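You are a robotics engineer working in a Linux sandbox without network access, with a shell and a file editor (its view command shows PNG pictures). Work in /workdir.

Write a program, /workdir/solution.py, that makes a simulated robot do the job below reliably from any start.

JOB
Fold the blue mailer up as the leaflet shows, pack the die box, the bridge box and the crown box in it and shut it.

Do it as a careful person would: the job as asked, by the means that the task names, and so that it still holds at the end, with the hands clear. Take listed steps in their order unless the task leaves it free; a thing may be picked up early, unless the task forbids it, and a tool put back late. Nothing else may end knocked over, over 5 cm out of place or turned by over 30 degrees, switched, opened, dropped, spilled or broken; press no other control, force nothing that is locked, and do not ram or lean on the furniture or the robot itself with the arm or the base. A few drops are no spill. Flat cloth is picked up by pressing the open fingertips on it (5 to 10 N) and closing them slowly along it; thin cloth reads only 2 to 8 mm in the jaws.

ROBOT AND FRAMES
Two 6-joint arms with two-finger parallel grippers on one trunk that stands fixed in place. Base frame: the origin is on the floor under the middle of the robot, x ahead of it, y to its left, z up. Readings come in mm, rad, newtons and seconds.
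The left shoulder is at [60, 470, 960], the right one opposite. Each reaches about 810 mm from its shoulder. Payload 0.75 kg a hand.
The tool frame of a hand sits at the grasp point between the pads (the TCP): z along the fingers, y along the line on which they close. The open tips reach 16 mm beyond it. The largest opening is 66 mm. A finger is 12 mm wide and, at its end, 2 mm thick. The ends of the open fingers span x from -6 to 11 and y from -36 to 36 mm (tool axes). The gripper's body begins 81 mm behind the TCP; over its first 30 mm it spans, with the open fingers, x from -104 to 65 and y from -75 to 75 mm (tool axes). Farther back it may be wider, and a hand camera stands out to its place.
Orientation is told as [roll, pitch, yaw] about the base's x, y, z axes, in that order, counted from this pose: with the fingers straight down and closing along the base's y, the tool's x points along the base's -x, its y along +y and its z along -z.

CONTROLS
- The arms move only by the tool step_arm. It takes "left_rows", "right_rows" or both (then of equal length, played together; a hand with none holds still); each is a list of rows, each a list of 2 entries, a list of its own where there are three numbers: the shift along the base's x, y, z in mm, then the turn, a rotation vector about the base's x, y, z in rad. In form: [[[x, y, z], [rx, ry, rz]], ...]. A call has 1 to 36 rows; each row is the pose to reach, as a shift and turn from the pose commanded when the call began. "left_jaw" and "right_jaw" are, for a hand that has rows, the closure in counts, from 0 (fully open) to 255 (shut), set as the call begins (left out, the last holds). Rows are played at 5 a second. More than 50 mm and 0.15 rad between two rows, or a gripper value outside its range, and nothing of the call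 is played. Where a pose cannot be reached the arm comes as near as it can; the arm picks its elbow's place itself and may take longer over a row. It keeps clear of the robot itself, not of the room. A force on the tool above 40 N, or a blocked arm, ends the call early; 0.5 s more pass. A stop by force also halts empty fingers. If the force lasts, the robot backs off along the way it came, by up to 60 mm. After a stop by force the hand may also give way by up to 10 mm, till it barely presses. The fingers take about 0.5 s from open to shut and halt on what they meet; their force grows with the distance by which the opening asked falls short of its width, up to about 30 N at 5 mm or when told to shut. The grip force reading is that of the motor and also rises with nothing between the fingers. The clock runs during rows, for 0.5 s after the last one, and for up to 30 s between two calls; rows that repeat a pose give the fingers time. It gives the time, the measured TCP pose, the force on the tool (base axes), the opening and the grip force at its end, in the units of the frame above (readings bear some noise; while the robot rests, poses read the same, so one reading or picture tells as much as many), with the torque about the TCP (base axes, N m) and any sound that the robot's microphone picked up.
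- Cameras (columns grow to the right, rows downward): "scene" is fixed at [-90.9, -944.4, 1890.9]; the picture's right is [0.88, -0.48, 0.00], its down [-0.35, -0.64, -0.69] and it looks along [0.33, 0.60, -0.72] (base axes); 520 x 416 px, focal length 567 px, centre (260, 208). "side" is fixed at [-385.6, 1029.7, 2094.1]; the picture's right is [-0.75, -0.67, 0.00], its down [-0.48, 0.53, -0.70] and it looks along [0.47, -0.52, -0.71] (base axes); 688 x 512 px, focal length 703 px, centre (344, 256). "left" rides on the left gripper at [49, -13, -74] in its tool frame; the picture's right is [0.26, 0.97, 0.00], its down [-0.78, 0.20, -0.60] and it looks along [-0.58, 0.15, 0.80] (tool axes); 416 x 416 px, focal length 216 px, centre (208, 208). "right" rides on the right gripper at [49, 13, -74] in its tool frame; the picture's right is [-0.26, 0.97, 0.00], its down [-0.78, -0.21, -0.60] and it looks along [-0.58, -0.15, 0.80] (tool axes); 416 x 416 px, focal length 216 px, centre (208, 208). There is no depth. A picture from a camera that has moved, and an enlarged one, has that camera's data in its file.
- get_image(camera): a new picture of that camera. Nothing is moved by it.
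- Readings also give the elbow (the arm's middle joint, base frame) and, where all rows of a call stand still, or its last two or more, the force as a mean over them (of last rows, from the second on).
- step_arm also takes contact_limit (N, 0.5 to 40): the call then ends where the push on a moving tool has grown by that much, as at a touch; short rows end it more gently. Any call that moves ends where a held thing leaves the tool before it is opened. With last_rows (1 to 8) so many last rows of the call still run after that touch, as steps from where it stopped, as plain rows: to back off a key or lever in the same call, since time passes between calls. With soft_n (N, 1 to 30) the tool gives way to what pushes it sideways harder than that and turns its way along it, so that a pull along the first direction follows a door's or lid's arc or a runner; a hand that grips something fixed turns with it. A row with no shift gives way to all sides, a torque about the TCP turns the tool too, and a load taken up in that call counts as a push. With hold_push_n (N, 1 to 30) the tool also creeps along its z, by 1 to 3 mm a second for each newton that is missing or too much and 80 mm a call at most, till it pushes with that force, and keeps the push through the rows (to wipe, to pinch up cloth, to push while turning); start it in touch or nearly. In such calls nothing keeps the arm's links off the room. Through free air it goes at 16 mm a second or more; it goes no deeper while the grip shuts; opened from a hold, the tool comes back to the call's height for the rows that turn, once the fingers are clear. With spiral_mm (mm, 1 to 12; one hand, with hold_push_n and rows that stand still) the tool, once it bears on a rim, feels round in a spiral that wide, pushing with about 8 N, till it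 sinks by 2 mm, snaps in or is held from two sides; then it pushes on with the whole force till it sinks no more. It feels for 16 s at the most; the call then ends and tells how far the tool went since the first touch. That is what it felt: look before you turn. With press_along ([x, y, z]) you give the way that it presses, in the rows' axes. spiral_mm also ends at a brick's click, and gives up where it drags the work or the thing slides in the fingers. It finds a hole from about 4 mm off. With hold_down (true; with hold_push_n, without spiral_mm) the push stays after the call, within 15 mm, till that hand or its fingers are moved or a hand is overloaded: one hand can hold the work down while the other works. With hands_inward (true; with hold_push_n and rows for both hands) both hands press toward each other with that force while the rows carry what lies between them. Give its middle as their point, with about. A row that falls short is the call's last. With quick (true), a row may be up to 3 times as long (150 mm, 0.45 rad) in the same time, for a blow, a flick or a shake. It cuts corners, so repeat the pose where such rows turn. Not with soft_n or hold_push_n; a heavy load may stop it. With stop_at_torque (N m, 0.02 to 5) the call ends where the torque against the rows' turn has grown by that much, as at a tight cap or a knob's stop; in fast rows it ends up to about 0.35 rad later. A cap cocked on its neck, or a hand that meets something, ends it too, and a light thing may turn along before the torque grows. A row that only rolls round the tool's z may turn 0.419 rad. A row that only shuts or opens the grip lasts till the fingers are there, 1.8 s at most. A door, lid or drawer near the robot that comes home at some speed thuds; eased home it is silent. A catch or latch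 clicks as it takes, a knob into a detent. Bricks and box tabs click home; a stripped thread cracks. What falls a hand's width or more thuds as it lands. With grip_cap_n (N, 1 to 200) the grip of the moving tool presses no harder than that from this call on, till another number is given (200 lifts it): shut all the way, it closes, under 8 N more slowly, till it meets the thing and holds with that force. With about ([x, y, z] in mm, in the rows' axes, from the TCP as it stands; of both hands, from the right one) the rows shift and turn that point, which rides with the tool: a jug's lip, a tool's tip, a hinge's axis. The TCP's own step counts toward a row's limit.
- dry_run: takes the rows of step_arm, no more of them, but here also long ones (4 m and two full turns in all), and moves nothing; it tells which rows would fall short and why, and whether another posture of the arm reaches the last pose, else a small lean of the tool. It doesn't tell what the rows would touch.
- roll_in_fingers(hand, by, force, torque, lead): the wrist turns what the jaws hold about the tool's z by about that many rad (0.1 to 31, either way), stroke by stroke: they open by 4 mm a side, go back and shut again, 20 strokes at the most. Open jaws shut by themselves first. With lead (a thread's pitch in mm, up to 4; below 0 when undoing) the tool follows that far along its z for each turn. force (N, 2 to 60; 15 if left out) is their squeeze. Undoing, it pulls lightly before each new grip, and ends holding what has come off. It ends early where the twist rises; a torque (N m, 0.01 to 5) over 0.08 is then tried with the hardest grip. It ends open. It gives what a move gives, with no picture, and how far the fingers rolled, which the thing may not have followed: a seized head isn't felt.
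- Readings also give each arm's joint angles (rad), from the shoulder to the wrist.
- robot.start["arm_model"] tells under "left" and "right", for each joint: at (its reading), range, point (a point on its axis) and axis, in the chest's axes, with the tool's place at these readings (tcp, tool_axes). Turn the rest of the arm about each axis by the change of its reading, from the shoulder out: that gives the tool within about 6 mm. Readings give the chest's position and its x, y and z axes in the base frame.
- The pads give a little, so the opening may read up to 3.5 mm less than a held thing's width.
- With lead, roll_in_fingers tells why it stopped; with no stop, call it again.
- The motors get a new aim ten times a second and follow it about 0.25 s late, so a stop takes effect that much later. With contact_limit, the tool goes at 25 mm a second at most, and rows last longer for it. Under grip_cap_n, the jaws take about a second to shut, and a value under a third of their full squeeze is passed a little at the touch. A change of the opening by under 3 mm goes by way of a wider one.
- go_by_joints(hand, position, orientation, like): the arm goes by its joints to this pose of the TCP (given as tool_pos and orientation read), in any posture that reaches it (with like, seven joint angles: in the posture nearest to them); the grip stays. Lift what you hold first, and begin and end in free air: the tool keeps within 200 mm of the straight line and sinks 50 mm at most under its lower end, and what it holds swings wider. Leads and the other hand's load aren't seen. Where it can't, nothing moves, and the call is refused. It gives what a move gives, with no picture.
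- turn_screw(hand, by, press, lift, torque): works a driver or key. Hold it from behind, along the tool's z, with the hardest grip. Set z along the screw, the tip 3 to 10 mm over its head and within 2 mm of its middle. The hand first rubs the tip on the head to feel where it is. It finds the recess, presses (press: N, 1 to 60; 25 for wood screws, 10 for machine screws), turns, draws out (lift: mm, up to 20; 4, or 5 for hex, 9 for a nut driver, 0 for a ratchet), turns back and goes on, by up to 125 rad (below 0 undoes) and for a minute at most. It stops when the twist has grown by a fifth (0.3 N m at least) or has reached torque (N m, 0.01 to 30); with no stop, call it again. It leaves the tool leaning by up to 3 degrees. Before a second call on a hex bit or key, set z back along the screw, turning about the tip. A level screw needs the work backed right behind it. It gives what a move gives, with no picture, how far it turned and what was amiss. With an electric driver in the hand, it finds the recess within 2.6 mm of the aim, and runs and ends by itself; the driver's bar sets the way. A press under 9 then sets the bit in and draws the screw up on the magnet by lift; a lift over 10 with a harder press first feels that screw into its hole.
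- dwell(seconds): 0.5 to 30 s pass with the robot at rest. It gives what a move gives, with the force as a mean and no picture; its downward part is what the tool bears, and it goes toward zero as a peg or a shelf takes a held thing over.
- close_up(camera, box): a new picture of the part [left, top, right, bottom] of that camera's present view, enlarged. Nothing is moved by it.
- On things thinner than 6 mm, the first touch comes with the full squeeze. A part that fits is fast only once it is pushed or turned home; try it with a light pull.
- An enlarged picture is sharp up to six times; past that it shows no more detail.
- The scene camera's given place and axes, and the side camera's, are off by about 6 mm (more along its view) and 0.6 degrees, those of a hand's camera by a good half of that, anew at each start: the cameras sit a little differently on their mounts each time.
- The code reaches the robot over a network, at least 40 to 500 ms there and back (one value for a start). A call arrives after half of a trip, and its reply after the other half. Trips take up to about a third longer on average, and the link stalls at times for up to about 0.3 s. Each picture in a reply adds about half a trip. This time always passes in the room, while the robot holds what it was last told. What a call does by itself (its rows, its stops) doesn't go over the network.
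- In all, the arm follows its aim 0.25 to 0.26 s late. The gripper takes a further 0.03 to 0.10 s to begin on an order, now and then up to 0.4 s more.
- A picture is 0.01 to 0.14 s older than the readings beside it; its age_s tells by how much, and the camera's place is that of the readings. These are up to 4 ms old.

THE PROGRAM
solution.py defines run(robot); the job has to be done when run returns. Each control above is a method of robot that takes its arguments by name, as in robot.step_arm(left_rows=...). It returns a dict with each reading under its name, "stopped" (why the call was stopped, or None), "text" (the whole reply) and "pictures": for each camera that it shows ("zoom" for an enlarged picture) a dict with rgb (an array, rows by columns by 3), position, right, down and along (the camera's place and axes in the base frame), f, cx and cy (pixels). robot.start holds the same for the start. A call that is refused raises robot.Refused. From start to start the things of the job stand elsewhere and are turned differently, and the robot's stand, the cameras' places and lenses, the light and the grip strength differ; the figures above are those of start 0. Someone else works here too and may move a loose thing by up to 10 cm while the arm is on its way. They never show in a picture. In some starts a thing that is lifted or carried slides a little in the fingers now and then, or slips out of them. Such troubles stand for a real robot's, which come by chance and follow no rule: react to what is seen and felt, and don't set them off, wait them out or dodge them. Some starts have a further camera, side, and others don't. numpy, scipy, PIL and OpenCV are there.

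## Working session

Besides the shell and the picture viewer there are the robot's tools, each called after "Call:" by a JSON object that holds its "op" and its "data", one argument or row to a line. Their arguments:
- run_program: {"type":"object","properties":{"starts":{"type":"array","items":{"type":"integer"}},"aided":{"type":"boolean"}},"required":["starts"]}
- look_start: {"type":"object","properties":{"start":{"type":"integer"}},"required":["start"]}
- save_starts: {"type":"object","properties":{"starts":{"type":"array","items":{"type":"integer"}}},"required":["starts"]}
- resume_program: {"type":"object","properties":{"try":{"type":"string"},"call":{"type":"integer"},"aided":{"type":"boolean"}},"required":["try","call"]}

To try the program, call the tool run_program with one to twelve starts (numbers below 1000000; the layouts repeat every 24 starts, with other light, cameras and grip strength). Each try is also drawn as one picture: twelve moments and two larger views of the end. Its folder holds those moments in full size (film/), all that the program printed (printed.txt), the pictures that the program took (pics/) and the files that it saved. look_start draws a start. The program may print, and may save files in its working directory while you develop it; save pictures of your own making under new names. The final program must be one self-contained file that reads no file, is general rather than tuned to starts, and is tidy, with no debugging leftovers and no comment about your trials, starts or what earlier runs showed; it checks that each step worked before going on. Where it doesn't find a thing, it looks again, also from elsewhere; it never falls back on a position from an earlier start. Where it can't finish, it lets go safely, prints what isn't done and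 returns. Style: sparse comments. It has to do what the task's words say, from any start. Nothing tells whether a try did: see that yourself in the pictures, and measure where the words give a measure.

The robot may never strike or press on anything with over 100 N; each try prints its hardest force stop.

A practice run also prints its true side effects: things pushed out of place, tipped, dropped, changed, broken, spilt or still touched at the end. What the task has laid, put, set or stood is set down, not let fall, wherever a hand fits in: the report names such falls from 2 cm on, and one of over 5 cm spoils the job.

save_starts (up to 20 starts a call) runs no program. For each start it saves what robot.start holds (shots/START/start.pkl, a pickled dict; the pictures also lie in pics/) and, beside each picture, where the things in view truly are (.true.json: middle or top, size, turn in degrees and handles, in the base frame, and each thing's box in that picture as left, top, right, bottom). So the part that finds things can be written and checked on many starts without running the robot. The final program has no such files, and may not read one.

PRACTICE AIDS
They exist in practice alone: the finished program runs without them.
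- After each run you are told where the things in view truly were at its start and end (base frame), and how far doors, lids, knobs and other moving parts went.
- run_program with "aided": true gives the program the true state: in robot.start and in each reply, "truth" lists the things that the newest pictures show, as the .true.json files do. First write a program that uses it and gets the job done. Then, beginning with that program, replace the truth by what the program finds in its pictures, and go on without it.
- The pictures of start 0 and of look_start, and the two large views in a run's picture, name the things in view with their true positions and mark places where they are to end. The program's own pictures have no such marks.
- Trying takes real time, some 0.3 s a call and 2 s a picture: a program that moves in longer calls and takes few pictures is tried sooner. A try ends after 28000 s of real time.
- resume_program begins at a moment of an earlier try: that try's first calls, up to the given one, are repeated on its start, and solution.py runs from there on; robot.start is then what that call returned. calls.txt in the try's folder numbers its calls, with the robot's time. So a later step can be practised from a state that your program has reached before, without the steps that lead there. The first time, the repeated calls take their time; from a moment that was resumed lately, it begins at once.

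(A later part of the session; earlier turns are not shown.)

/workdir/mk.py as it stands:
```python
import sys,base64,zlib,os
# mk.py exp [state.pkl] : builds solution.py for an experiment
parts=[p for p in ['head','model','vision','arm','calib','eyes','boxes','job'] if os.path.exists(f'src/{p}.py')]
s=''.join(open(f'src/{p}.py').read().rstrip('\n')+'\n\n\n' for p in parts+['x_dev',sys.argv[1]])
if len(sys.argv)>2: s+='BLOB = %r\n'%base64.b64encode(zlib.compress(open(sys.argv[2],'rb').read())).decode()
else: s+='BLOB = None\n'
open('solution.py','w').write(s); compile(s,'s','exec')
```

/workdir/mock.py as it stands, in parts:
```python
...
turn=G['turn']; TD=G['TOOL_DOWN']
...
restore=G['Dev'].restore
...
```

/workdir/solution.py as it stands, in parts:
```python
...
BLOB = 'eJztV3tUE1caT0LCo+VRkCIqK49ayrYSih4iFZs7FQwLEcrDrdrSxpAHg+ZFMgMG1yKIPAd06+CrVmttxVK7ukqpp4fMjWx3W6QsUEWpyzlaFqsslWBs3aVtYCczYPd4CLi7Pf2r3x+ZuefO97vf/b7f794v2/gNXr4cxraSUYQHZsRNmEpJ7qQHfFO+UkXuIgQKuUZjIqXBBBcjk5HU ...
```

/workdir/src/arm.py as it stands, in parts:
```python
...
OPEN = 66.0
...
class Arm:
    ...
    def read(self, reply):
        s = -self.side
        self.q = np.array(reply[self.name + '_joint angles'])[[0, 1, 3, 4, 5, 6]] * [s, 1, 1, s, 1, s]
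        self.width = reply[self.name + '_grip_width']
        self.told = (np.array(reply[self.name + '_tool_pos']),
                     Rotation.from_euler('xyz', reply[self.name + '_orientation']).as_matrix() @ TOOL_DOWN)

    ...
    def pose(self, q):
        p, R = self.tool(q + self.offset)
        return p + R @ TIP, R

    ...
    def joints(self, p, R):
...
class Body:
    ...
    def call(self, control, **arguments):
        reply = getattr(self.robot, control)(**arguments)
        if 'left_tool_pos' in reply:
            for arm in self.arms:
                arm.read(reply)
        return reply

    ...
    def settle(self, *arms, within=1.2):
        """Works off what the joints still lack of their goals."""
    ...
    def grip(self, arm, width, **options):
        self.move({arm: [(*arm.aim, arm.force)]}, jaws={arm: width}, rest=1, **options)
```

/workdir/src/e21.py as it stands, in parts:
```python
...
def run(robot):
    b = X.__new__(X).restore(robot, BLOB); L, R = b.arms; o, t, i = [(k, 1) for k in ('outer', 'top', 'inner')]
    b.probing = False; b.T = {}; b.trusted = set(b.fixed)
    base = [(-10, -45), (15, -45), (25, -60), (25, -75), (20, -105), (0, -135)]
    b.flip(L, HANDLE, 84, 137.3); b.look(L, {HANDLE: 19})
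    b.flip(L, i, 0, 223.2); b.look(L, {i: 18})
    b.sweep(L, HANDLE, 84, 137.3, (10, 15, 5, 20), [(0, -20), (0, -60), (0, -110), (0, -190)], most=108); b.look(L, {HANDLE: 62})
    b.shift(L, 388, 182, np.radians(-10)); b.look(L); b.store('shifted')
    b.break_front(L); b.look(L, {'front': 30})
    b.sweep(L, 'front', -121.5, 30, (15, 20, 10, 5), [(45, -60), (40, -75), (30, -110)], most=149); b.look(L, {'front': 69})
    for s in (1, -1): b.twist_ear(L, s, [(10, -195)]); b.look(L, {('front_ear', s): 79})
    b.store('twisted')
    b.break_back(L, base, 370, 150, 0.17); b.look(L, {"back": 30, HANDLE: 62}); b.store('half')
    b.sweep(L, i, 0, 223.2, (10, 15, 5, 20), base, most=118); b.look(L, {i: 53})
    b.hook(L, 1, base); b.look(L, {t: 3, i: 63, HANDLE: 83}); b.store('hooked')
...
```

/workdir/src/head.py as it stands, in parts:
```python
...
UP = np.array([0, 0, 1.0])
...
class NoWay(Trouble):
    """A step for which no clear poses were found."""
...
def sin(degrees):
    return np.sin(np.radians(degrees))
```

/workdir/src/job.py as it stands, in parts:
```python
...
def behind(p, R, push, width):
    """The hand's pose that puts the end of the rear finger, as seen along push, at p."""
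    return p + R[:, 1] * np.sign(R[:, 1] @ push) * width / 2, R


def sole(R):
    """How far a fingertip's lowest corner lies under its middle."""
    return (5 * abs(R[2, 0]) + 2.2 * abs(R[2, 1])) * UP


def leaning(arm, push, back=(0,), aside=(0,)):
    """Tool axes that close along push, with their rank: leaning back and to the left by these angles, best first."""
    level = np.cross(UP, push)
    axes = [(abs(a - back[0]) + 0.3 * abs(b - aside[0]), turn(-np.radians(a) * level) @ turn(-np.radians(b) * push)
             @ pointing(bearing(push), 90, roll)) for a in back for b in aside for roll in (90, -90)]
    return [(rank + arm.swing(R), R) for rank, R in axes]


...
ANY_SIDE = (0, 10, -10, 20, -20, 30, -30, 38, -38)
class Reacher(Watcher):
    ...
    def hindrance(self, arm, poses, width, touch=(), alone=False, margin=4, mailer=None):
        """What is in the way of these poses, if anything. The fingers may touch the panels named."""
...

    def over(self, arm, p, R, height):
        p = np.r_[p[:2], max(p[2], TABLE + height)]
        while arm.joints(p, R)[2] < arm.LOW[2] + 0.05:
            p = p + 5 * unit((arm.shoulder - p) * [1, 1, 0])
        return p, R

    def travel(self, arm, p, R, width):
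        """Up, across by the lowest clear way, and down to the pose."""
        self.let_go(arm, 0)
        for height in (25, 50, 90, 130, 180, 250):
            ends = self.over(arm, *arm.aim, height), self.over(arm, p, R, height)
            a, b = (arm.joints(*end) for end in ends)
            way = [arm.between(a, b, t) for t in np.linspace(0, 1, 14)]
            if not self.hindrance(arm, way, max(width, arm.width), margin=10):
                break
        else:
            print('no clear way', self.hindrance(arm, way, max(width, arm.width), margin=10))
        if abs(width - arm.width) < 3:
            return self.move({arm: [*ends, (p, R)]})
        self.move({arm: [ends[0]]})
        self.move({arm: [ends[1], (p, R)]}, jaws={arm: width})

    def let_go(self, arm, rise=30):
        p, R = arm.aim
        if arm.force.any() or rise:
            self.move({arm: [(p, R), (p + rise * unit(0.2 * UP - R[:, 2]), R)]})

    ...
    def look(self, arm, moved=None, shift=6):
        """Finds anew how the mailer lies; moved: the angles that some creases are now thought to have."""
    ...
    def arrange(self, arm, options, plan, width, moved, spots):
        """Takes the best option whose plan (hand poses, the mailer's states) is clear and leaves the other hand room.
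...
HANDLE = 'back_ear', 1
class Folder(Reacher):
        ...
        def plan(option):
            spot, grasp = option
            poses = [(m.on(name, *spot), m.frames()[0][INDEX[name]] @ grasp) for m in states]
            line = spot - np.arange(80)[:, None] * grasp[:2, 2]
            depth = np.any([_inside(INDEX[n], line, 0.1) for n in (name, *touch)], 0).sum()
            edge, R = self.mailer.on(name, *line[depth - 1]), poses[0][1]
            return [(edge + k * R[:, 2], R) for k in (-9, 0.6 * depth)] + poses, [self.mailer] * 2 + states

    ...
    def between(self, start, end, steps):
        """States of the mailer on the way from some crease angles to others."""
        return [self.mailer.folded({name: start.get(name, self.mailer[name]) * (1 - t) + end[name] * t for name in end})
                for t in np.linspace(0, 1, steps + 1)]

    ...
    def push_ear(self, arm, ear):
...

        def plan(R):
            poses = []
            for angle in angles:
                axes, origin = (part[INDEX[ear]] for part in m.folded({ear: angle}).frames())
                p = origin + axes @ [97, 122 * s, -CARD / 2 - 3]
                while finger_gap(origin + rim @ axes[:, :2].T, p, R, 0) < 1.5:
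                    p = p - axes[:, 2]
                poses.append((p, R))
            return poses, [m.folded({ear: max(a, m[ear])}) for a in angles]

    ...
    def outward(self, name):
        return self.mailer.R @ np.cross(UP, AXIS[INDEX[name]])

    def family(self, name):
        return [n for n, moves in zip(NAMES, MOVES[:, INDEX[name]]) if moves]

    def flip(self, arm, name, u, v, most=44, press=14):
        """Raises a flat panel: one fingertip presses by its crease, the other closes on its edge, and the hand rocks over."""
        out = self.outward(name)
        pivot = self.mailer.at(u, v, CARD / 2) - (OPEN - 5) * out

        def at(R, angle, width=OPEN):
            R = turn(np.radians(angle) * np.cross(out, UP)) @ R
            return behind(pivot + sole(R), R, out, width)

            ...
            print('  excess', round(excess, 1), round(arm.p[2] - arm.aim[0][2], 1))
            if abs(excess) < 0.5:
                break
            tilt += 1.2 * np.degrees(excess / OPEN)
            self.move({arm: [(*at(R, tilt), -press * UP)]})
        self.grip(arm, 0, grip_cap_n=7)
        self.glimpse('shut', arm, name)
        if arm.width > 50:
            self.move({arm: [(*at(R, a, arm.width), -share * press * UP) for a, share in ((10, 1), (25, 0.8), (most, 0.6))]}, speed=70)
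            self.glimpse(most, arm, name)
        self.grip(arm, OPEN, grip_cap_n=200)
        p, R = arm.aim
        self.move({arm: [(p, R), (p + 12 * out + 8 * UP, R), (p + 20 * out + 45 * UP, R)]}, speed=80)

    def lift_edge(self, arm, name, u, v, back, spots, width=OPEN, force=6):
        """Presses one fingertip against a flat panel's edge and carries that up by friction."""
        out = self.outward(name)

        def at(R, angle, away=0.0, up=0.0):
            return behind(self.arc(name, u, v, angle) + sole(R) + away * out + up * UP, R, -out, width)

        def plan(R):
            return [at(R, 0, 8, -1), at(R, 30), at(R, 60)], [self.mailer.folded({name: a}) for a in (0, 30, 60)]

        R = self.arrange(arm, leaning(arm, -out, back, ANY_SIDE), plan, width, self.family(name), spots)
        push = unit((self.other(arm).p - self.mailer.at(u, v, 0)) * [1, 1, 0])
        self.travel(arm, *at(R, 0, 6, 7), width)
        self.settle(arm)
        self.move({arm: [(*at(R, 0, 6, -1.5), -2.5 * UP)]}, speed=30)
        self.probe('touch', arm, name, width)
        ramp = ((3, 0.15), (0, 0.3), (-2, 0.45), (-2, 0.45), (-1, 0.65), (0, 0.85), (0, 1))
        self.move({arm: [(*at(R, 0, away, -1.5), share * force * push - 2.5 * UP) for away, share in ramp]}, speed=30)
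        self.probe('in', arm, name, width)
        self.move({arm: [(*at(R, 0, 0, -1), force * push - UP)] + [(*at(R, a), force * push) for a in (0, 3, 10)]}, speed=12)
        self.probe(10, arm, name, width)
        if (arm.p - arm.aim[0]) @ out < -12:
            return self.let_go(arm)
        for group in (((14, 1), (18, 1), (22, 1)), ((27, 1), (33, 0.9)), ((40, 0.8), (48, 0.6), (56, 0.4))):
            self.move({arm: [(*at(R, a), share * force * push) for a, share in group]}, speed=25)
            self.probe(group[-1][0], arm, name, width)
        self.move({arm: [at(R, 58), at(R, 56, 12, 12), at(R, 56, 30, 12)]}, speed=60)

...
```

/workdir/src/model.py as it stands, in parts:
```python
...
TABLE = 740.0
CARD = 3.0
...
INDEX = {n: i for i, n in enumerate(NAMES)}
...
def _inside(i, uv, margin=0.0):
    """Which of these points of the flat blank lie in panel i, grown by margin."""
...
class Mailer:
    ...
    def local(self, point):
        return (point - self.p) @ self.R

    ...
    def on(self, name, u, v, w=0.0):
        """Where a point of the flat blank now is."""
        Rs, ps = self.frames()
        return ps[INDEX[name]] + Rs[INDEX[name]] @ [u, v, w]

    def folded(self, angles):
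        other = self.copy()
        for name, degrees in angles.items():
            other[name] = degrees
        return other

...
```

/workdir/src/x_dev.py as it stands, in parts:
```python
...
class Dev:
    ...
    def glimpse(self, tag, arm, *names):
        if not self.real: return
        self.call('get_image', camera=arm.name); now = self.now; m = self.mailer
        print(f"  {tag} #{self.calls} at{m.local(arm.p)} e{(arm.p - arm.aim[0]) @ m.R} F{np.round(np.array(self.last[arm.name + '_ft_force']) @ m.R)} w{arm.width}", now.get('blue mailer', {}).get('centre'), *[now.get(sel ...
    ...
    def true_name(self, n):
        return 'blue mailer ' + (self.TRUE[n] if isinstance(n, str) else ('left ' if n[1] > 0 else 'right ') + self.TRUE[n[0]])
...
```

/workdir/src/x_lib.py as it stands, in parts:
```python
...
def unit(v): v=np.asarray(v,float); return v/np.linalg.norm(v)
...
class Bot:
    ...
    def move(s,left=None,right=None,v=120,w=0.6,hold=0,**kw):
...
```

Call:
{"op": "resume_program", "data": {
  "try": "058_start22",
  "call": 24,
  "aided": true
}}

```text
start 22: the program crashed; ended at 215 s after 71 calls; force stops 0; side effects: none; picture: runs/059_start22/film.png
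truly, at the start (base frame, mm): blue mailer middle [374.0, 163.0, 741.0], turned -80.0 degrees; die box middle [587.0, -188.0, 755.0], turned -87.0 degrees; blue mailer inside top [378.0, 164.0, 743.0], turned -80.0 degrees; bridge box middle [502.0, -183.0, 754.0], turned -94.0 degrees; crown box middle [422.0, -178.0, 754.0], turned -100.0 degrees; blue mailer front wall middle [286.0, 148.0, 741.0], turned to 0.0 degrees (shut 90.0, open 0.0); blue mailer right front ear middle [306.0, 40.0, 741.0], turned to -0.0 degrees (shut 90.0, open 0.0); blue mailer right outer wall middle [395.0, 44.0, 741.0], turned to -0.0 degrees (shut 90.0, open 0.0); blue mailer right wall top middle [401.0, 9.0, 741.0], turned to 0.0 degrees (shut 90.0, open 0.0); blue mailer back wall middle [461.0, 179.0, 741.0], turned to 0.0 degrees (shut 90.0, open 0.0); blue mailer left front ear middle [268.0, 256.0, 741.0], turned to -0.0 degrees (shut 90.0, open 0.0); blue mailer right back ear middle [479.0, 70.0, 741.0], turned to 0.0 degrees (shut 90.0, open 0.0); blue mailer left outer wall middle [353.0, 282.0, 741.0], turned to -0.0 degrees (shut 90.0, open 0.0); blue mailer right inner wall middle [407.0, -26.0, 741.0], turned to 0.0 degrees (shut 90.0, open 0.0); blue mailer left wall top middle [346.0, 318.0, 741.0], turned to 0.0 degrees (shut 90.0, open 0.0); blue mailer left back ear middle [441.0, 287.0, 741.0], turned to 0.0 degrees (shut 90.0, open 0.0)
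truly, at the end (base frame, mm): blue mailer middle [392.0, 185.0, 742.0], turned -99.0 degrees; die box middle [587.0, -188.0, 755.0], turned -87.0 degrees; blue mailer inside top [396.0, 184.0, 743.0], turned -99.0 degrees; bridge box middle [502.0, -183.0, 754.0], turned -94.0 degrees; crown box middle [422.0, -178.0, 754.0], turned -100.0 degrees; blue mailer right front ear middle [291.0, 90.0, 755.0], turned to 0.5 degrees (shut 90.0, open 0.0); blue mailer front wall middle [308.0, 198.0, 755.0], turned to 24.6 degrees (shut 90.0, open 0.0); blue mailer right outer wall middle [373.0, 65.0, 742.0], turned to 0.3 degrees (shut 90.0, open 0.0); blue mailer right wall top middle [367.0, 30.0, 742.0], turned to 0.1 degrees (shut 90.0, open 0.0); blue mailer right inner wall middle [361.0, -5.0, 742.0], turned to 0.0 degrees (shut 90.0, open 0.0); blue mailer left front ear middle [327.0, 307.0, 754.0], turned to 0.0 degrees (shut 90.0, open 0.0); blue mailer right back ear middle [461.0, 62.0, 742.0], turned to 0.3 degrees (shut 90.0, open 0.0); blue mailer back wall middle [480.0, 170.0, 742.0], turned to -0.0 degrees (shut 90.0, open 0.0); blue mailer left outer wall middle [412.0, 304.0, 742.0], turned to 0.0 degrees (shut 90.0, open 0.0); blue mailer left back ear middle [495.0, 271.0, 760.0], turned to 47.2 degrees (shut 90.0, open 0.0); blue mailer left wall top middle [418.0, 339.0, 742.0], turned to -0.5 degrees (shut 90.0, open 0.0)
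truly, parts that move: blue mailer front wall turns from 90 (shut) to 0 (open) degrees: 0 at the start, 0 to 51.9 on the way, 24.6 at the end; blue mailer right front ear turns from 90 (shut) to 0 (open) degrees: -0 at the start, -0 to 0.5 on the way, 0.5 at the end; blue mailer right outer wall turns from 90 (shut) to 0 (open) degrees: -0 at the start, -0 to 0.4 on the way, 0.3 at the end; blue mailer right wall top turns from 90 (shut) to 0 (open) degrees: 0 at the start, 0 to 0.1 on the way, 0.1 at the end; blue mailer back wall turns from 90 (shut) to 0 (open) degrees: 0 at the start, -0.3 to 8.4 on the way, -0 at the end; blue mailer left front ear turns from 90 (shut) to 0 (open) degrees: -0 at the start, -0 to -0 on the way, 0 at the end; blue mailer right back ear turns from 90 (shut) to 0 (open) degrees: 0 at the start, 0 to 0.3 on the way, 0.3 at the end; blue mailer left outer wall turns from 90 (shut) to 0 (open) degrees: -0 at the start, -0 to 0.3 on the way, 0 at the end
  excess 0.1 -1.2
  shut #29 at[ 85.7 106.1  -0.2] e[ 1.7 -3.2 -0.8] F[-2.  1. 13.] w60.2 [374.0, 164.0, 742.0] 0.3
  44 #31 at[78.6 94.1 12.8] e[ -5.4  -4.5 -10.4] F[-6.  8.  4.] w33.7 [373.0, 158.0, 742.0] 18.1
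  saw z0 #37 t78 [380.4 150.1] 11.2 e[ 0.4 -0.9 -0.5] -0.8 0.74 lbe=16(18)
  excess 0.3 -0.9
  shut #41 at[ -0.6 194.3   0. ] e[-0.6 -0.9 -0.5] F[-1. -2. 14.] w57.9 [379.0, 154.0, 742.0] 0.5
  44 #43 at[ -6.7 176.8  11.8] e[ -6.7  -6.9 -10.6] F[-5.  7.  3.] w22.3 [378.0, 154.0, 742.0] 0.4
  saw z1 #49 t106 [383.1 147.2] 11.3 e[ 0.1 -1.8 -0.5] -0.7 0.73
     left z[0.0, -0.17, -0.98]>[0.0, -0.17, -0.98] x[-1.  0. -0.] other at[ -0.  -20.    4.4] z[0.37, 0.44, -0.82] gap 41
  saw z2 #64 t138 [382.2 145.6] 11.3 e[ 0.2 -1.4  0.5] -0.7 0.75 lbe=48
  saw z3 #78 t162 [390.8 183.6] -9.9 e[ 0.8 -1.4 -0.5] 0.1 0.76
== state shifted after call 78, t 162
       Counter({None: 5, 'the joints': 3})
       Counter({'the joints': 4, None: 4})
       Counter({'the joints': 4, None: 4})
     left z[-0.5, -0.41, -0.77]>[0.36, -0.41, -0.84] x[ 0.9 -0.2 -0.4] other at[-100.   -55.     5.9] z[0.07, 0.42, -0.91] gap 35
no clear way the joints
Traceback (most recent call last):
  File "solution.py", line 1585, in run
    b.break_front(L); b.look(L, {'front': 30})
                      ~~~~~~^^^^^^^^^^^^^^^^^^
  File "solution.py", line 1027, in look
    self.overlook(arm, turned)
    ~~~~~~~~~~~~~^^^^^^^^^^^^^
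  File "solution.py", line 1018, in overlook
    return self.travel(arm, *pose, OPEN)
           ~~~~~~~~~~~^^^^^^^^^^^^^^^^^^
  File "solution.py", line 1001, in travel
    self.move({arm: [ends[0]]})
    ~~~~~~~~~^^^^^^^^^^^^^^^^^^
  File "solution.py", line 678, in move
    self.play(poses, options)
    ~~~~~~~~~^^^^^^^^^^^^^^^^
  File "solution.py", line 701, in play
    raise Trouble(f"a move was cut short: {reply['stopped'] or short[0]}")
<run_path>.Trouble: a move was cut short: left hand out of reach, approached as far as the arm can
```

```bash
cd /workdir && python - <<'E'
s=open('src/job.py').read()
a=s.index("    def over(self"); b=s.index("    def let_go(self")
s=s[:a]+'''    def over(self, arm, p, R, height):
        p = np.r_[p[:2], max(p[2], TABLE + height)]
        while arm.joints(p, R)[2] < arm.LOW[2] + 0.05:
            p = p + 5 * unit((arm.shoulder - p) * [1, 1, 0])
        for _ in range(8):
            R = arm.pose(np.clip(arm.joints(p, R), arm.LOW + 0.03, arm.HIGH - 0.03))[1]
        return p, R

    def travel(self, arm, p, R, width):
        """Up, across by the lowest clear way, and down to the pose."""
        self.let_go(arm, 0)
        shares = np.linspace(0, 1, 14)
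        for margin, height, straight in itertools.product((10, 2), (25, 50, 90, 130, 180, 250), (True, False)):
            a, b = (arm.joints(*self.over(arm, *end, height)) for end in (arm.aim, (p, R)))
            way = [arm.between(a, b, t) if straight else arm.pose(a + t * (b - a)) for t in shares]
            if not self.hindrance(arm, way, max(width, arm.width), margin=margin):
                break
        else:
            raise NoWay(f'the {arm.name} hand has no clear way')
        start, *way = way[::13] if straight else way
        if abs(width - arm.width) < 3:
            return self.move({arm: [start, *way, (p, R)]})
        self.move({arm: [start]})
        self.move({arm: [*way, (p, R)]}, jaws={arm: width})

'''+s[b:]
a=s.index("    def flip(self"); b=s.index("        def plan(R):\n            return [at(R, a) for a in (0, most / 2, most)]")
s=s[:a]+'''    def flip(self, arm, name, u, v, most=44, press=17):
        """Raises a flat panel: one fingertip presses by its crease, the other closes on its edge, and the hand rocks over."""
        m, out = self.mailer, self.outward(name)

        def at(R, angle, width=OPEN):
            R = turn(np.radians(angle) * np.cross(out, UP)) @ R
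            spot = [u, v] - min(width, OPEN - 5) * (out @ m.R)[:2]
            pivot = m.folded({name: angle * _inside(INDEX[name], spot)}).on(name, *spot, CARD / 2)
            return behind(pivot + sole(R), R, out, width)

'''+s[b:]
s=s.replace("[(*at(R, a, arm.width), -share * press * UP) for a, share in ((10, 1), (25, 0.8), (most, 0.6))]}, speed=70)","[(*at(R, a, arm.width), -press * UP) for a in (4, 12, 25, most)]}, speed=50)")
open('src/job.py','w').write(s)
s=open('src/e21.py').read()
s=s.replace("""    b.flip(L, HANDLE, 84, 137.3); b.look(L, {HANDLE: 19})
    b.flip(L, i, 0, 223.2); b.look(L, {i: 18})
""","""    for n, u, v in ((HANDLE, 84, 137.3), (i, 0, 223.2)):
        for k in range(3):
            b.flip(L, n, u, v); b.look(L, {n: 18})
            if b.mailer[n] > 11: break
        else: return
""").replace("most=108","most=135")
open('src/e21.py','w').write(s)
E
python mk.py e21 runs/017_start22/state_cal.pkl && python mock.py 2>&1 | cut -c1-160 | grep -v "look t\|excess\|MOCK\|Counter" | tail -5
```

```text
     left z[-0.43, -0.87, -0.25]>[0.04, -0.87, -0.5] x[-0.8  0.5 -0.4] other at[   0.  -135.     4.7] z[0.26, 0.59, -0.77] gap 131
     right z[0.37, 0.8, -0.47]>[0.37, 0.8, -0.47] x[-0.2 -0.4 -0.9] other at[ 75.1  72.  121.9] z[-0.04, -0.87, -0.5] gap 106
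     right z[-0.0, 0.93, -0.37]>[-0.0, 0.93, -0.37] x[-0.  -0.4 -0.9] other at[ 53.7  72.  123.2] z[0.04, -0.87, -0.5] gap 106
     left z[0.21, -0.24, -0.95]>[0.21, -0.03, -0.98] x[1.  0.1 0.2] other at[ -3.  -66.   53.4] z[-0.0, 0.93, -0.37] gap 99
  peek open t 399
```

Call:
{"op": "resume_program", "data": {
  "try": "059_start22",
  "call": 24,
  "aided": true
}}

```text
start 22: the program ran to its end; ended at 174 s after 53 calls; force stops 0; side effects: none; picture: runs/060_start22/film.png
truly, at the start (base frame, mm): blue mailer middle [374.0, 163.0, 741.0], turned -80.0 degrees; die box middle [587.0, -188.0, 755.0], turned -87.0 degrees; blue mailer inside top [378.0, 164.0, 743.0], turned -80.0 degrees; bridge box middle [502.0, -183.0, 754.0], turned -94.0 degrees; crown box middle [422.0, -178.0, 754.0], turned -100.0 degrees; blue mailer front wall middle [286.0, 148.0, 741.0], turned to 0.0 degrees (shut 90.0, open 0.0); blue mailer right front ear middle [306.0, 40.0, 741.0], turned to -0.0 degrees (shut 90.0, open 0.0); blue mailer right outer wall middle [395.0, 44.0, 741.0], turned to -0.0 degrees (shut 90.0, open 0.0); blue mailer right wall top middle [401.0, 9.0, 741.0], turned to 0.0 degrees (shut 90.0, open 0.0); blue mailer back wall middle [461.0, 179.0, 741.0], turned to 0.0 degrees (shut 90.0, open 0.0); blue mailer left front ear middle [268.0, 256.0, 741.0], turned to -0.0 degrees (shut 90.0, open 0.0); blue mailer right back ear middle [479.0, 70.0, 741.0], turned to 0.0 degrees (shut 90.0, open 0.0); blue mailer left outer wall middle [353.0, 282.0, 741.0], turned to -0.0 degrees (shut 90.0, open 0.0); blue mailer right inner wall middle [407.0, -26.0, 741.0], turned to 0.0 degrees (shut 90.0, open 0.0); blue mailer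 left wall top middle [346.0, 318.0, 741.0], turned to 0.0 degrees (shut 90.0, open 0.0); blue mailer left back ear middle [441.0, 287.0, 741.0], turned to 0.0 degrees (shut 90.0, open 0.0)
truly, at the end (base frame, mm): blue mailer middle [393.0, 135.0, 742.0], turned -75.0 degrees; die box middle [587.0, -188.0, 755.0], turned -87.0 degrees; blue mailer inside top [397.0, 136.0, 743.0], turned -75.0 degrees; bridge box middle [502.0, -183.0, 754.0], turned -94.0 degrees; crown box middle [422.0, -178.0, 754.0], turned -100.0 degrees; blue mailer left outer wall middle [362.0, 252.0, 742.0], turned to -0.0 degrees (shut 90.0, open 0.0); blue mailer left back ear middle [450.0, 263.0, 749.0], turned to 18.1 degrees (shut 90.0, open 0.0); blue mailer left wall top middle [353.0, 287.0, 742.0], turned to -0.1 degrees (shut 90.0, open 0.0); blue mailer left front ear middle [280.0, 219.0, 742.0], turned to 0.1 degrees (shut 90.0, open 0.0); blue mailer front wall middle [307.0, 113.0, 742.0], turned to 0.0 degrees (shut 90.0, open 0.0); blue mailer back wall middle [479.0, 158.0, 742.0], turned to -0.0 degrees (shut 90.0, open 0.0); blue mailer left inner wall middle [344.0, 321.0, 742.0], turned to 0.1 degrees (shut 90.0, open 0.0); blue mailer left lid wing middle [538.0, 278.0, 742.0], turned to 0.5 degrees (shut 90.0, open 0.0); blue mailer lid middle [564.0, 180.0, 742.0], turned to 0.0 degrees (shut 90.0, open 0.0); blue mailer right outer wall middle [424.0, 18.0, 742.0], turned to 0.0 degrees (shut 90.0, open 0.0); blue mailer right front ear middle [336.0, 7.0, 742.0], turned to 0.0 degrees (shut 90.0, open 0.0)
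truly, parts that move: blue mailer front wall turns from 90 (shut) to 0 (open) degrees: 0 at the start, 0 to 0 on the way, 0 at the end; blue mailer right front ear turns from 90 (shut) to 0 (open) degrees: -0 at the start, -0 to -0 on the way, 0 at the end; blue mailer right outer wall turns from 90 (shut) to 0 (open) degrees: -0 at the start, -0 to -0 on the way, 0 at the end; blue mailer right wall top turns from 90 (shut) to 0 (open) degrees: 0 at the start, 0 to 0 on the way, 0 at the end; blue mailer back wall turns from 90 (shut) to 0 (open) degrees: 0 at the start, 0 to 0 on the way, -0 at the end; blue mailer left front ear turns from 90 (shut) to 0 (open) degrees: -0 at the start, -0 to 0.1 on the way, 0.1 at the end; blue mailer right back ear turns from 90 (shut) to 0 (open) degrees: 0 at the start, 0 to 0.1 on the way, 0.1 at the end; blue mailer left outer wall turns from 90 (shut) to 0 (open) degrees: -0 at the start, -0.1 to 0.1 on the way, -0 at the end
  excess -0.1 -0.5
  shut #30 at[ 83.1 107.6   0. ] e[-0.9 -1.7 -0.5] F[-0.  1. 20.] w58.4 [373.0, 164.0, 742.0] 0.1
  44 #32 at[81.4 98.4 18. ] e[-2.6 -2.1 -4.6] F[-7. 14. 28.] w55.6 [378.0, 160.0, 742.0] 44.3
  saw z0 #38 t80 [379.7 158. ] 11.8 e[ 0.7 -1.  -0.5] -0.2 0.74 lbe=15(18)
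  excess 0.1 -1.9
  shut #42 at[ -1.7 195.   -0.7] e[-1.7 -0.2 -1.9] F[ 0. -2. 17.] w57.8 [378.0, 161.0, 742.0] 0.5
  44 #44 at[-12.9 173.    7.6] e[-12.9 -11.4 -18.6] F[-4.  6.  4.] w16.6 [375.0, 160.0, 742.0] 0.1
  saw z1 #50 t109 [384.9 151.9] 12.4 e[ 0.9 -1.1 -0.5] -0.6 0.74
  excess 0.2 -1.8
  shut #54 at[ -1.7 195.   -0.3] e[-1.7 -0.2 -2. ] F[-3.  0. 17.] w57.5 [383.0, 156.0, 742.0] 0.5
  44 #56 at[-13.7 173.6   8.2] e[-13.7 -10.7 -18.7] F[-4.  6.  4.] w16.5 [380.0, 153.0, 742.0] 0.1
  saw z2 #62 t140 [389.8 143.3] 13.3 e[ 0.8 -0.7 -0.5] -0.7 0.75
  excess -0.1 -1.6
  shut #69 at[  1.2 192.6   0.1] e[ 1.2 -2.5 -1.6] F[-2.  1. 14.] w58.4 [389.0, 146.0, 742.0] 0.4
  44 #71 at[-14.3 173.    7.3] e[-14.3 -11.1 -19.2] F[-5.  7.  3.] w11.6 [383.0, 144.0, 742.0] 0.1
  saw z3 #77 t172 [393.7 133.6] 14.4 e[ 0.7 -1.4 -0.5] -0.6 0.75
```

```bash
cd /workdir && cat > src/e22.py <<'E'
class X(Dev, Folder):
    def test(self, arm, name, u, v, cap, press, drop, gap, speed):
        m, out = self.mailer, self.outward(name)
        def at(R, angle, width=OPEN):
            R = turn(np.radians(angle) * np.cross(out, UP)) @ R
            spot = [u, v] - min(width, OPEN - gap) * (out @ m.R)[:2]
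            pivot = m.folded({name: angle * _inside(INDEX[name], spot)}).on(name, *spot, CARD / 2)
            return behind(pivot + sole(R), R, out, width)
        R = min(leaning(arm, -out, (np.degrees(drop / OPEN),), (0,)), key=lambda o: o[0])[1]
        self.travel(arm, at(R, 0)[0] + 5 * UP, R, OPEN); self.settle(arm)
        self.move({arm: [at(R, 0), (*at(R, 0), -press * UP)]}, speed=30)
        def say(tag):
            if not self.real: return
            self.call('get_image', camera=arm.name); y = arm.R[:, 1] * np.sign(arm.R[:, 1] @ out)
            print(f" {tag} o{m.local(arm.p + y * arm.width / 2)[1:]} i{m.local(arm.p - y * arm.width / 2)[1:]} F{np.round(np.array(self.last[arm.name + '_ft_force']) @ m.R)[1:]} g{self.last[arm.name + '_grasp_force']} a{self.now.get(self.true_name(name), {}).get('now')}", end='')
        print(cap, press, drop, gap, speed, end=':')
        self.grip(arm, 0, grip_cap_n=cap); say('shut')
        w = arm.width
        self.move({arm: [(*at(R, a, w), -press * UP) for a in (4, 11)]}, speed=speed); say('11'); print()
        self.grip(arm, OPEN, grip_cap_n=200)
        p, R = arm.aim
        self.move({arm: [(p, R), (p + 12 * out + 30 * UP, R)]}, speed=80)
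        self.call('get_image', camera=arm.name)
        t = self.now.get('blue mailer')
        if t: m.p[:2] = np.array(t['centre'][:2]) + [0.5, -1]; m.R = turn([0, 0, np.radians(t['yaw'] + 89.5)])
def run(robot):
    b = X.__new__(X).restore(robot, BLOB); L, R = b.arms; b.T = {}
    for k in ((8, 16, 3, 5, 60), (7, 17, 1.9, 5, 50), (7, 17, 3, 5, 50), (8, 17, 1.9, 5, 50), (7, 17, 1.9, 5, 20), (10, 20, 1.9, 5, 50), (10, 20, 3, 5, 50), (5, 14, 2.6, 5, 50), (8, 17, 2.6, 8, 50), (8, 17, 2.6, 2, 50), (12, 22, 2.6, 5, 50), (8, 17, 3.8, 5, 50)):
        b.test(L, ('inner', 1), 0, 223.2, *k)
E
python mk.py e22 runs/017_start22/state_cal.pkl && python mock.py 2>&1 | tail -2
```

```text
12 22 2.6 5 50:
8 17 3.8 5 50:
```

Call:
{"op": "resume_program", "data": {
  "try": "060_start22",
  "call": 24,
  "aided": true
}}

```text
start 22: the program ran to its end; ended at 274 s after 118 calls; force stops 0; side effects: none; picture: runs/061_start22/film.png
truly, at the start (base frame, mm): blue mailer middle [374.0, 163.0, 741.0], turned -80.0 degrees; die box middle [587.0, -188.0, 755.0], turned -87.0 degrees; blue mailer inside top [378.0, 164.0, 743.0], turned -80.0 degrees; bridge box middle [502.0, -183.0, 754.0], turned -94.0 degrees; crown box middle [422.0, -178.0, 754.0], turned -100.0 degrees; blue mailer front wall middle [286.0, 148.0, 741.0], turned to 0.0 degrees (shut 90.0, open 0.0); blue mailer right front ear middle [306.0, 40.0, 741.0], turned to -0.0 degrees (shut 90.0, open 0.0); blue mailer right outer wall middle [395.0, 44.0, 741.0], turned to -0.0 degrees (shut 90.0, open 0.0); blue mailer right wall top middle [401.0, 9.0, 741.0], turned to 0.0 degrees (shut 90.0, open 0.0); blue mailer back wall middle [461.0, 179.0, 741.0], turned to 0.0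 degrees (shut 90.0, open 0.0); blue mailer left front ear middle [268.0, 256.0, 741.0], turned to -0.0 degrees (shut 90.0, open 0.0); blue mailer right back ear middle [479.0, 70.0, 741.0], turned to 0.0 degrees (shut 90.0, open 0.0); blue mailer left outer wall middle [353.0, 282.0, 741.0], turned to -0.0 degrees (shut 90.0, open 0.0); blue mailer right inner wall middle [407.0, -26.0, 741.0], turned to 0.0 degrees (shut 90.0, open 0.0); blue mailer left wall top middle [346.0, 318.0, 741.0], turned to 0.0 degrees (shut 90.0, open 0.0); blue mailer left back ear middle [441.0, 287.0, 741.0], turned to 0.0 degrees (shut 90.0, open 0.0)
truly, at the end (base frame, mm): blue mailer middle [399.0, 156.0, 742.0], turned -75.0 degrees; die box middle [587.0, -188.0, 755.0], turned -87.0 degrees; blue mailer inside top [403.0, 157.0, 743.0], turned -75.0 degrees; bridge box middle [502.0, -183.0, 754.0], turned -94.0 degrees; crown box middle [422.0, -178.0, 754.0], turned -100.0 degrees; blue mailer left inner wall middle [348.0, 341.0, 742.0], turned to 0.5 degrees (shut 90.0, open 0.0); blue mailer left wall top middle [357.0, 307.0, 742.0], turned to -0.5 degrees (shut 90.0, open 0.0); blue mailer left outer wall middle [367.0, 273.0, 742.0], turned to 0.0 degrees (shut 90.0, open 0.0); blue mailer left back ear middle [454.0, 285.0, 742.0], turned to 0.1 degrees (shut 90.0, open 0.0); blue mailer left front ear middle [285.0, 239.0, 742.0], turned to 0.1 degrees (shut 90.0, open 0.0); blue mailer left lid wing middle [542.0, 300.0, 742.0], turned to 0.0 degrees (shut 90.0, open 0.0); blue mailer back wall middle [485.0, 180.0, 742.0], turned to -0.0 degrees (shut 90.0, open 0.0); blue mailer front wall middle [313.0, 132.0, 742.0], turned to 0.1 degrees (shut 90.0, open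 0.0); folded teal shirt middle [479.0, 593.0, 769.0], turned -89.0 degrees; folded teal shirt middle [486.0, 596.0, 749.0], turned -91.0 degrees; blue mailer lid middle [569.0, 203.0, 742.0], turned to 0.0 degrees (shut 90.0, open 0.0)
truly, parts that move: blue mailer front wall turns from 90 (shut) to 0 (open) degrees: 0 at the start, 0 to 0.1 on the way, 0.1 at the end; blue mailer right front ear turns from 90 (shut) to 0 (open) degrees: -0 at the start, -0 to -0 on the way, -0 at the end; blue mailer right outer wall turns from 90 (shut) to 0 (open) degrees: -0 at the start, -0 to -0 on the way, -0 at the end; blue mailer right wall top turns from 90 (shut) to 0 (open) degrees: 0 at the start, 0 to 0 on the way, 0 at the end; blue mailer back wall turns from 90 (shut) to 0 (open) degrees: 0 at the start, 0 to 0 on the way, -0 at the end; blue mailer left front ear turns from 90 (shut) to 0 (open) degrees: -0 at the start, -0 to 0.1 on the way, 0.1 at the end; blue mailer right back ear turns from 90 (shut) to 0 (open) degrees: 0 at the start, 0 to 0 on the way, 0 at the end; blue mailer left outer wall turns from 90 (shut) to 0 (open) degrees: -0 at the start, -0.2 to -0 on the way, 0 at the end
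8 16 3 5 60: shut o[228.4  -2. ] i[163.9   0.8] F[ 1. 19.] g5.2 a0.3 11 o[216.4   7.7] i[165.5   0.8] F[ 2. 12.] g0.0 a0.3
7 17 1.9 5 50: shut o[221.9  -1.1] i[163.2   0.9] F[-2. 16.] g8.6 a0.7 11 o[208.    6.6] i[168.1   0.7] F[ 1. 10.] g0.6 a0.3
7 17 3 5 50: shut o[223.6  -2. ] i[166.1   0.5] F[-1. 19.] g5.8 a0.6 11 o[221.8   9.2] i[165.1   1.4] F[ 7. 19.] g4.9 a10.6
8 17 1.9 5 50: shut o[222.6  -1.5] i[164.2   0.8] F[-1. 18.] g8.1 a0.7 11 o[221.7   9.8] i[164.    1.3] F[ 6. 19.] g8.0 a10.8
7 17 1.9 5 20: shut o[221.8  -1.5] i[162.8   0.5] F[-1. 16.] g6.8 a0.5 11 o[209.    7.3] i[167.1   1.3] F[ 0. 10.] g0.2 a0.3
10 20 1.9 5 50: shut o[222.9  -1. ] i[165.9   0.7] F[-1. 17.] g8.9 a0.7 11 o[205.3   6.1] i[169.3   0.9] F[-2. 11.] g0.5 a0.3
10 20 3 5 50: shut o[223.3  -2. ] i[165.7   0.7] F[-3. 22.] g8.4 a0.6 11 o[222.   9.] i[164.9   1.3] F[ 7. 21.] g7.6 a10.9
5 14 2.6 5 50: shut o[221.5  -1.6] i[162.9   1. ] F[ 2. 14.] g7.1 a0.5 11 o[220.3   9.3] i[162.1   1.4] F[ 5. 14.] g7.3 a10.0
8 17 2.6 8 50: shut o[224.1  -1.4] i[169.8   0.8] F[-2. 14.] g8.6 a0.4 11 o[212.4   6.9] i[172.4   1.1] F[0. 9.] g0.1 a0.2
8 17 2.6 2 50: shut o[221.9  -2.1] i[161.2   0.4] F[-2. 14.] g7.9 a0.6 11 o[221.2   9.6] i[161.2   1.2] F[ 5. 16.] g7.3 a10.2
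12 22 2.6 5 50: shut o[222.7  -1.7] i[165.    0.6] F[-2. 20.] g9.5 a0.8 11 o[220.6   9.6] i[163.7   1.5] F[ 7. 21.] g8.9 a10.8
8 17 3.8 5 50: shut o[229.2  -2.3] i[172.6   0.4] F[ 3. 23.] g6.0 a0.3 11 o[214.8   6.5] i[172.3   1.2] F[ 4. 12.] g0.0 a0.2
```

```bash
cd /workdir && python - <<'E'
s=open('src/job.py').read()
a=s.index("    def flip(self"); b=s.index("    def lift_edge(self")
s=s[:a]+'''    def flip(self, arm, name, u, v, most=44, press=17):
        """Raises a flat panel: one fingertip presses behind its crease, the other closes on its edge, and the hand rocks over."""
        out = self.outward(name)

        def at(R, angle, away=0.0, width=OPEN):
            R = turn(np.radians(angle) * np.cross(out, UP)) @ R
            pivot = self.mailer.at(u, v, CARD / 2) + (away - OPEN) * out + max(0, -OPEN * sin(angle)) * UP
            return behind(pivot + sole(R), R, out, width)

        def plan(R):
            return [at(R, -5, 7), at(R, most / 2), at(R, most)], [self.mailer.folded({name: a}) for a in (0, most / 2, most)]

        R = self.arrange(arm, leaning(arm, -out, (2.2,), ANY_SIDE), plan, OPEN, self.family(name), ())
        p, leaned = at(R, -5, 7)
        self.travel(arm, p + 4 * UP, leaned, OPEN)
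        self.settle(arm)
        self.move({arm: [(p - UP, leaned, -2 * UP), (p - UP - 12 * out, leaned, -1.5 * UP - out)]}, speed=30)
        self.mailer.p += min(0, (arm.p - p) @ out + 7) * out
        self.move({arm: [(*at(R, 0), -3 * UP), (*at(R, 0), -press * UP)]}, speed=30)
        tilt = 0
        for _ in range(4):
            # The inner fingertip has to bear the load, with the outer one just touching the table.
            excess = -OPEN * arm.R[2, 1] * np.sign(arm.R[:, 1] @ out) - 2.2
            if abs(excess) < 0.3:
                break
            tilt += 1.2 * np.degrees(excess / OPEN)
            self.move({arm: [(*at(R, tilt), -press * UP)]})
        self.grip(arm, 0, grip_cap_n=8)
        self.glimpse(f'shut {excess:.1f} {tilt:.1f}', arm, name)
        if arm.width > 50:
            self.move({arm: [(*at(R, a, 0, arm.width), -press * UP) for a in (4, 12, 25, most)]}, speed=50)
            self.glimpse(most, arm, name)
        self.grip(arm, OPEN, grip_cap_n=200)
        p, R = arm.aim
        self.move({arm: [(p, R), (p + 12 * out + 8 * UP, R), (p + 20 * out + 45 * UP, R)]}, speed=80)

'''+s[b:]
open('src/job.py','w').write(s)
E
python mk.py e21 runs/017_start22/state_cal.pkl && python mock.py 2>&1 | cut -c1-160 | grep -v "look t\|excess\|MOCK\|Counter" | tail -1
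```

```text
  peek open t 397
```

Call:
{"op": "resume_program", "data": {
  "try": "061_start22",
  "call": 24,
  "aided": true
}}

```text
start 22: the program crashed; ended at 297 s after 110 calls; force stops 0; side effects: case mailer right inner is still touched; picture: runs/062_start22/film.png
truly, at the start (base frame, mm): blue mailer middle [374.0, 163.0, 741.0], turned -80.0 degrees; die box middle [587.0, -188.0, 755.0], turned -87.0 degrees; blue mailer inside top [378.0, 164.0, 743.0], turned -80.0 degrees; bridge box middle [502.0, -183.0, 754.0], turned -94.0 degrees; crown box middle [422.0, -178.0, 754.0], turned -100.0 degrees; blue mailer front wall middle [286.0, 148.0, 741.0], turned to 0.0 degrees (shut 90.0, open 0.0); blue mailer right front ear middle [306.0, 40.0, 741.0], turned to -0.0 degrees (shut 90.0, open 0.0); blue mailer right outer wall middle [395.0, 44.0, 741.0], turned to -0.0 degrees (shut 90.0, open 0.0); blue mailer right wall top middle [401.0, 9.0, 741.0], turned to 0.0 degrees (shut 90.0, open 0.0); blue mailer back wall middle [461.0, 179.0, 741.0], turned to 0.0 degrees (shut 90.0, open 0.0); blue mailer left front ear middle [268.0, 256.0, 741.0], turned to -0.0 degrees (shut 90.0, open 0.0); blue mailer right back ear middle [479.0, 70.0, 741.0], turned to 0.0 degrees (shut 90.0, open 0.0); blue mailer left outer wall middle [353.0, 282.0, 741.0], turned to -0.0 degrees (shut 90.0, open 0.0); blue mailer right inner wall middle [407.0, -26.0, 741.0], turned to 0.0 degrees (shut 90.0, open 0.0); blue mailer left wall top middle [346.0, 318.0, 741.0], turned to 0.0 degrees (shut 90.0, open 0.0); blue mailer left back ear middle [441.0, 287.0, 741.0], turned to 0.0 degrees (shut 90.0, open 0.0)
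truly, at the end (base frame, mm): blue mailer middle [387.0, 209.0, 742.0], turned -120.0 degrees; die box middle [587.0, -188.0, 755.0], turned -87.0 degrees; blue mailer inside top [390.0, 207.0, 743.0], turned -120.0 degrees; bridge box middle [502.0, -183.0, 754.0], turned -94.0 degrees; crown box middle [422.0, -178.0, 754.0], turned -100.0 degrees; blue mailer right inner wall middle [292.0, 42.0, 741.0], turned to 0.3 degrees (shut 90.0, open 0.0); blue mailer right front ear middle [268.0, 150.0, 767.0], turned to -0.1 degrees (shut 90.0, open 0.0); blue mailer right wall top middle [309.0, 72.0, 741.0], turned to -0.3 degrees (shut 90.0, open 0.0); blue mailer right outer wall middle [327.0, 103.0, 742.0], turned to -0.0 degrees (shut 90.0, open 0.0); blue mailer right back ear middle [408.0, 70.0, 742.0], turned to 0.6 degrees (shut 90.0, open 0.0); blue mailer front wall middle [322.0, 245.0, 768.0], turned to 56.4 degrees (shut 90.0, open 0.0); blue mailer right lid wing middle [490.0, 33.0, 742.0], turned to 1.0 degrees (shut 90.0, open 0.0); blue mailer back wall middle [464.0, 164.0, 742.0], turned to 0.0 degrees (shut 90.0, open 0.0); blue mailer left front ear middle [385.0, 313.0, 781.0], turned to 77.9 degrees (shut 90.0, open 0.0); blue mailer left outer wall middle [447.0, 314.0, 742.0], turned to 0.0 degrees (shut 90.0, open 0.0); blue mailer lid middle [540.0, 121.0, 742.0], turned to 0.2 degrees (shut 90.0, open 0.0)
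truly, parts that move: blue mailer front wall turns from 90 (shut) to 0 (open) degrees: 0 at the start, 0 to 110.7 on the way, 56.4 at the end; blue mailer right front ear turns from 90 (shut) to 0 (open) degrees: -0 at the start, -0.6 to 0.4 on the way, -0.1 at the end; blue mailer right outer wall turns from 90 (shut) to 0 (open) degrees: -0 at the start, -0.1 to 1 on the way, -0 at the end; blue mailer right wall top turns from 90 (shut) to 0 (open) degrees: 0 at the start, -0.4 to 1.1 on the way, -0.3 at the end; blue mailer back wall turns from 90 (shut) to 0 (open) degrees: 0 at the start, -2.7 to 2.8 on the way, 0 at the end; blue mailer left front ear turns from 90 (shut) to 0 (open) degrees: -0 at the start, -0.9 to 155.2 on the way, 77.9 at the end; blue mailer right back ear turns from 90 (shut) to 0 (open) degrees: 0 at the start, 0 to 0.6 on the way, 0.6 at the end; blue mailer left outer wall turns from 90 (shut) to 0 (open) degrees: -0 at the start, -0.2 to 0.5 on the way, 0 at the end
.3] e[-0.8 -2.3 -0.6] F[-4.  2. 17.] w64.0 [374.0, 160.0, 742.0] 0.1
  44 #32 at[82.1 92.  19.1] e[-1.9 -3.2 -5.2] F[-2. 11. 26.] w59.0 [379.0, 155.0, 742.0] 48.0
  saw z0 #38 t81 [380.4 153. ] 12.1 e[ 0.4 -1.  -0.5] 0.1 0.74 lbe=18(21)
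  shut 0.2 0.0 #43 at[ -0.1 189.7  -0.4] e[-0.1 -0.5 -0.7] F[-1.  1. 18.] w63.4 [379.0, 155.0, 742.0] 0.2
  44 #45 at[ -1.7 178.4  20.6] e[-1.7 -2.4 -3.5] F[-2. 13. 31.] w61.7 [388.0, 154.0, 742.0] 40.9
  saw z1 #51 t111 [388.7 153. ] 14.9 e[ 0.7 -1.  -0.5] -0.1 0.74 li=15
     left z[0.0, -0.17, -0.98]>[0.0, -0.17, -0.98] x[-1.  0. -0.] other at[ -0.  -20.    4.7] z[0.44, 0.46, -0.77] gap 47
  saw z2 #66 t144 [387.9 150.8] 14.8 e[ 0.9 -1.2  0.5] -0.2 0.72 lbe=60(63)
  saw z3 #79 t166 [388.2 183.9] -9.8 e[ 1.2 -1.1 -0.5] -0.8 0.78
== state shifted after call 79, t 166
       Counter({'the joints': 4, None: 4})
       Counter({None: 5, 'the joints': 3})
       Counter({'the joints': 4, None: 4})
     left z[-0.34, -0.44, -0.83]>[0.49, -0.44, -0.75] x[-0.9  0.2  0.3] other at[-100.  -55.    5.] z[0.06, 0.34, -0.94] gap 36
  saw z4 #96 t204 [371.1 204.6] -17.8 e[ 4.1 -4.4 -0.5] 1.2 0.28 fr=9(24)
  saw z5 #96 t204 [368.5 208.3] -19.4 e[ 1.5 -0.7 -0.5] -0.4 0.74 fr=17(24)
     left z[0.07, -0.62, -0.79]>[0.07, -0.62, -0.79] x[-0.1 -0.8  0.6] other at[ 45.  -60.    4.4] z[-0.11, 0.56, -0.82] gap 45
  saw z6 #110 t240 [386.8 203.8] -29.3 e[ 1.8 -1.2  0.5] -0.3 0.70 fr=57
     left z[0.03, -0.0, -1.0]>[0.03, 0.0, -1.0] x[-0. -1. -0.] other at[  10.  -195.     2.8] z[-0.02, 0.26, -0.97] gap 67
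  saw z7 #127 t279 [388.6 206.8] -30.1 e[ 1.6 -1.2 -0.5] -0.1 0.61 fr=88(56) lfe=89(78)
     left z[0.03, -0.26, -0.97]>[0.13, 0.24, -0.96] x[ 0.   1.  -0.3] other at[  10.  -195.     5.3] z[-0.32, 0.7, -0.64] gap 42
Traceback (most recent call last):
  File "solution.py", line 1595, in run
    for s in (1, -1): b.twist_ear(L, s, [(10, -195)]); b.look(L, {('front_ear', s): 79})
                      ~~~~~~~~~~~^^^^^^^^^^^^^^^^^^^^
  File "solution.py", line 1170, in twist_ear
    steps = self.take(arm, ear, [(-100, 123 * s)], (0, -15 * s, 15 * s), states, holds, ['front'], width=26)
  File "solution.py", line 1141, in take
    raise Trouble(f'the pinch missed the {name}')
<run_path>.Trouble: the pinch missed the ('front_ear', -1)
```

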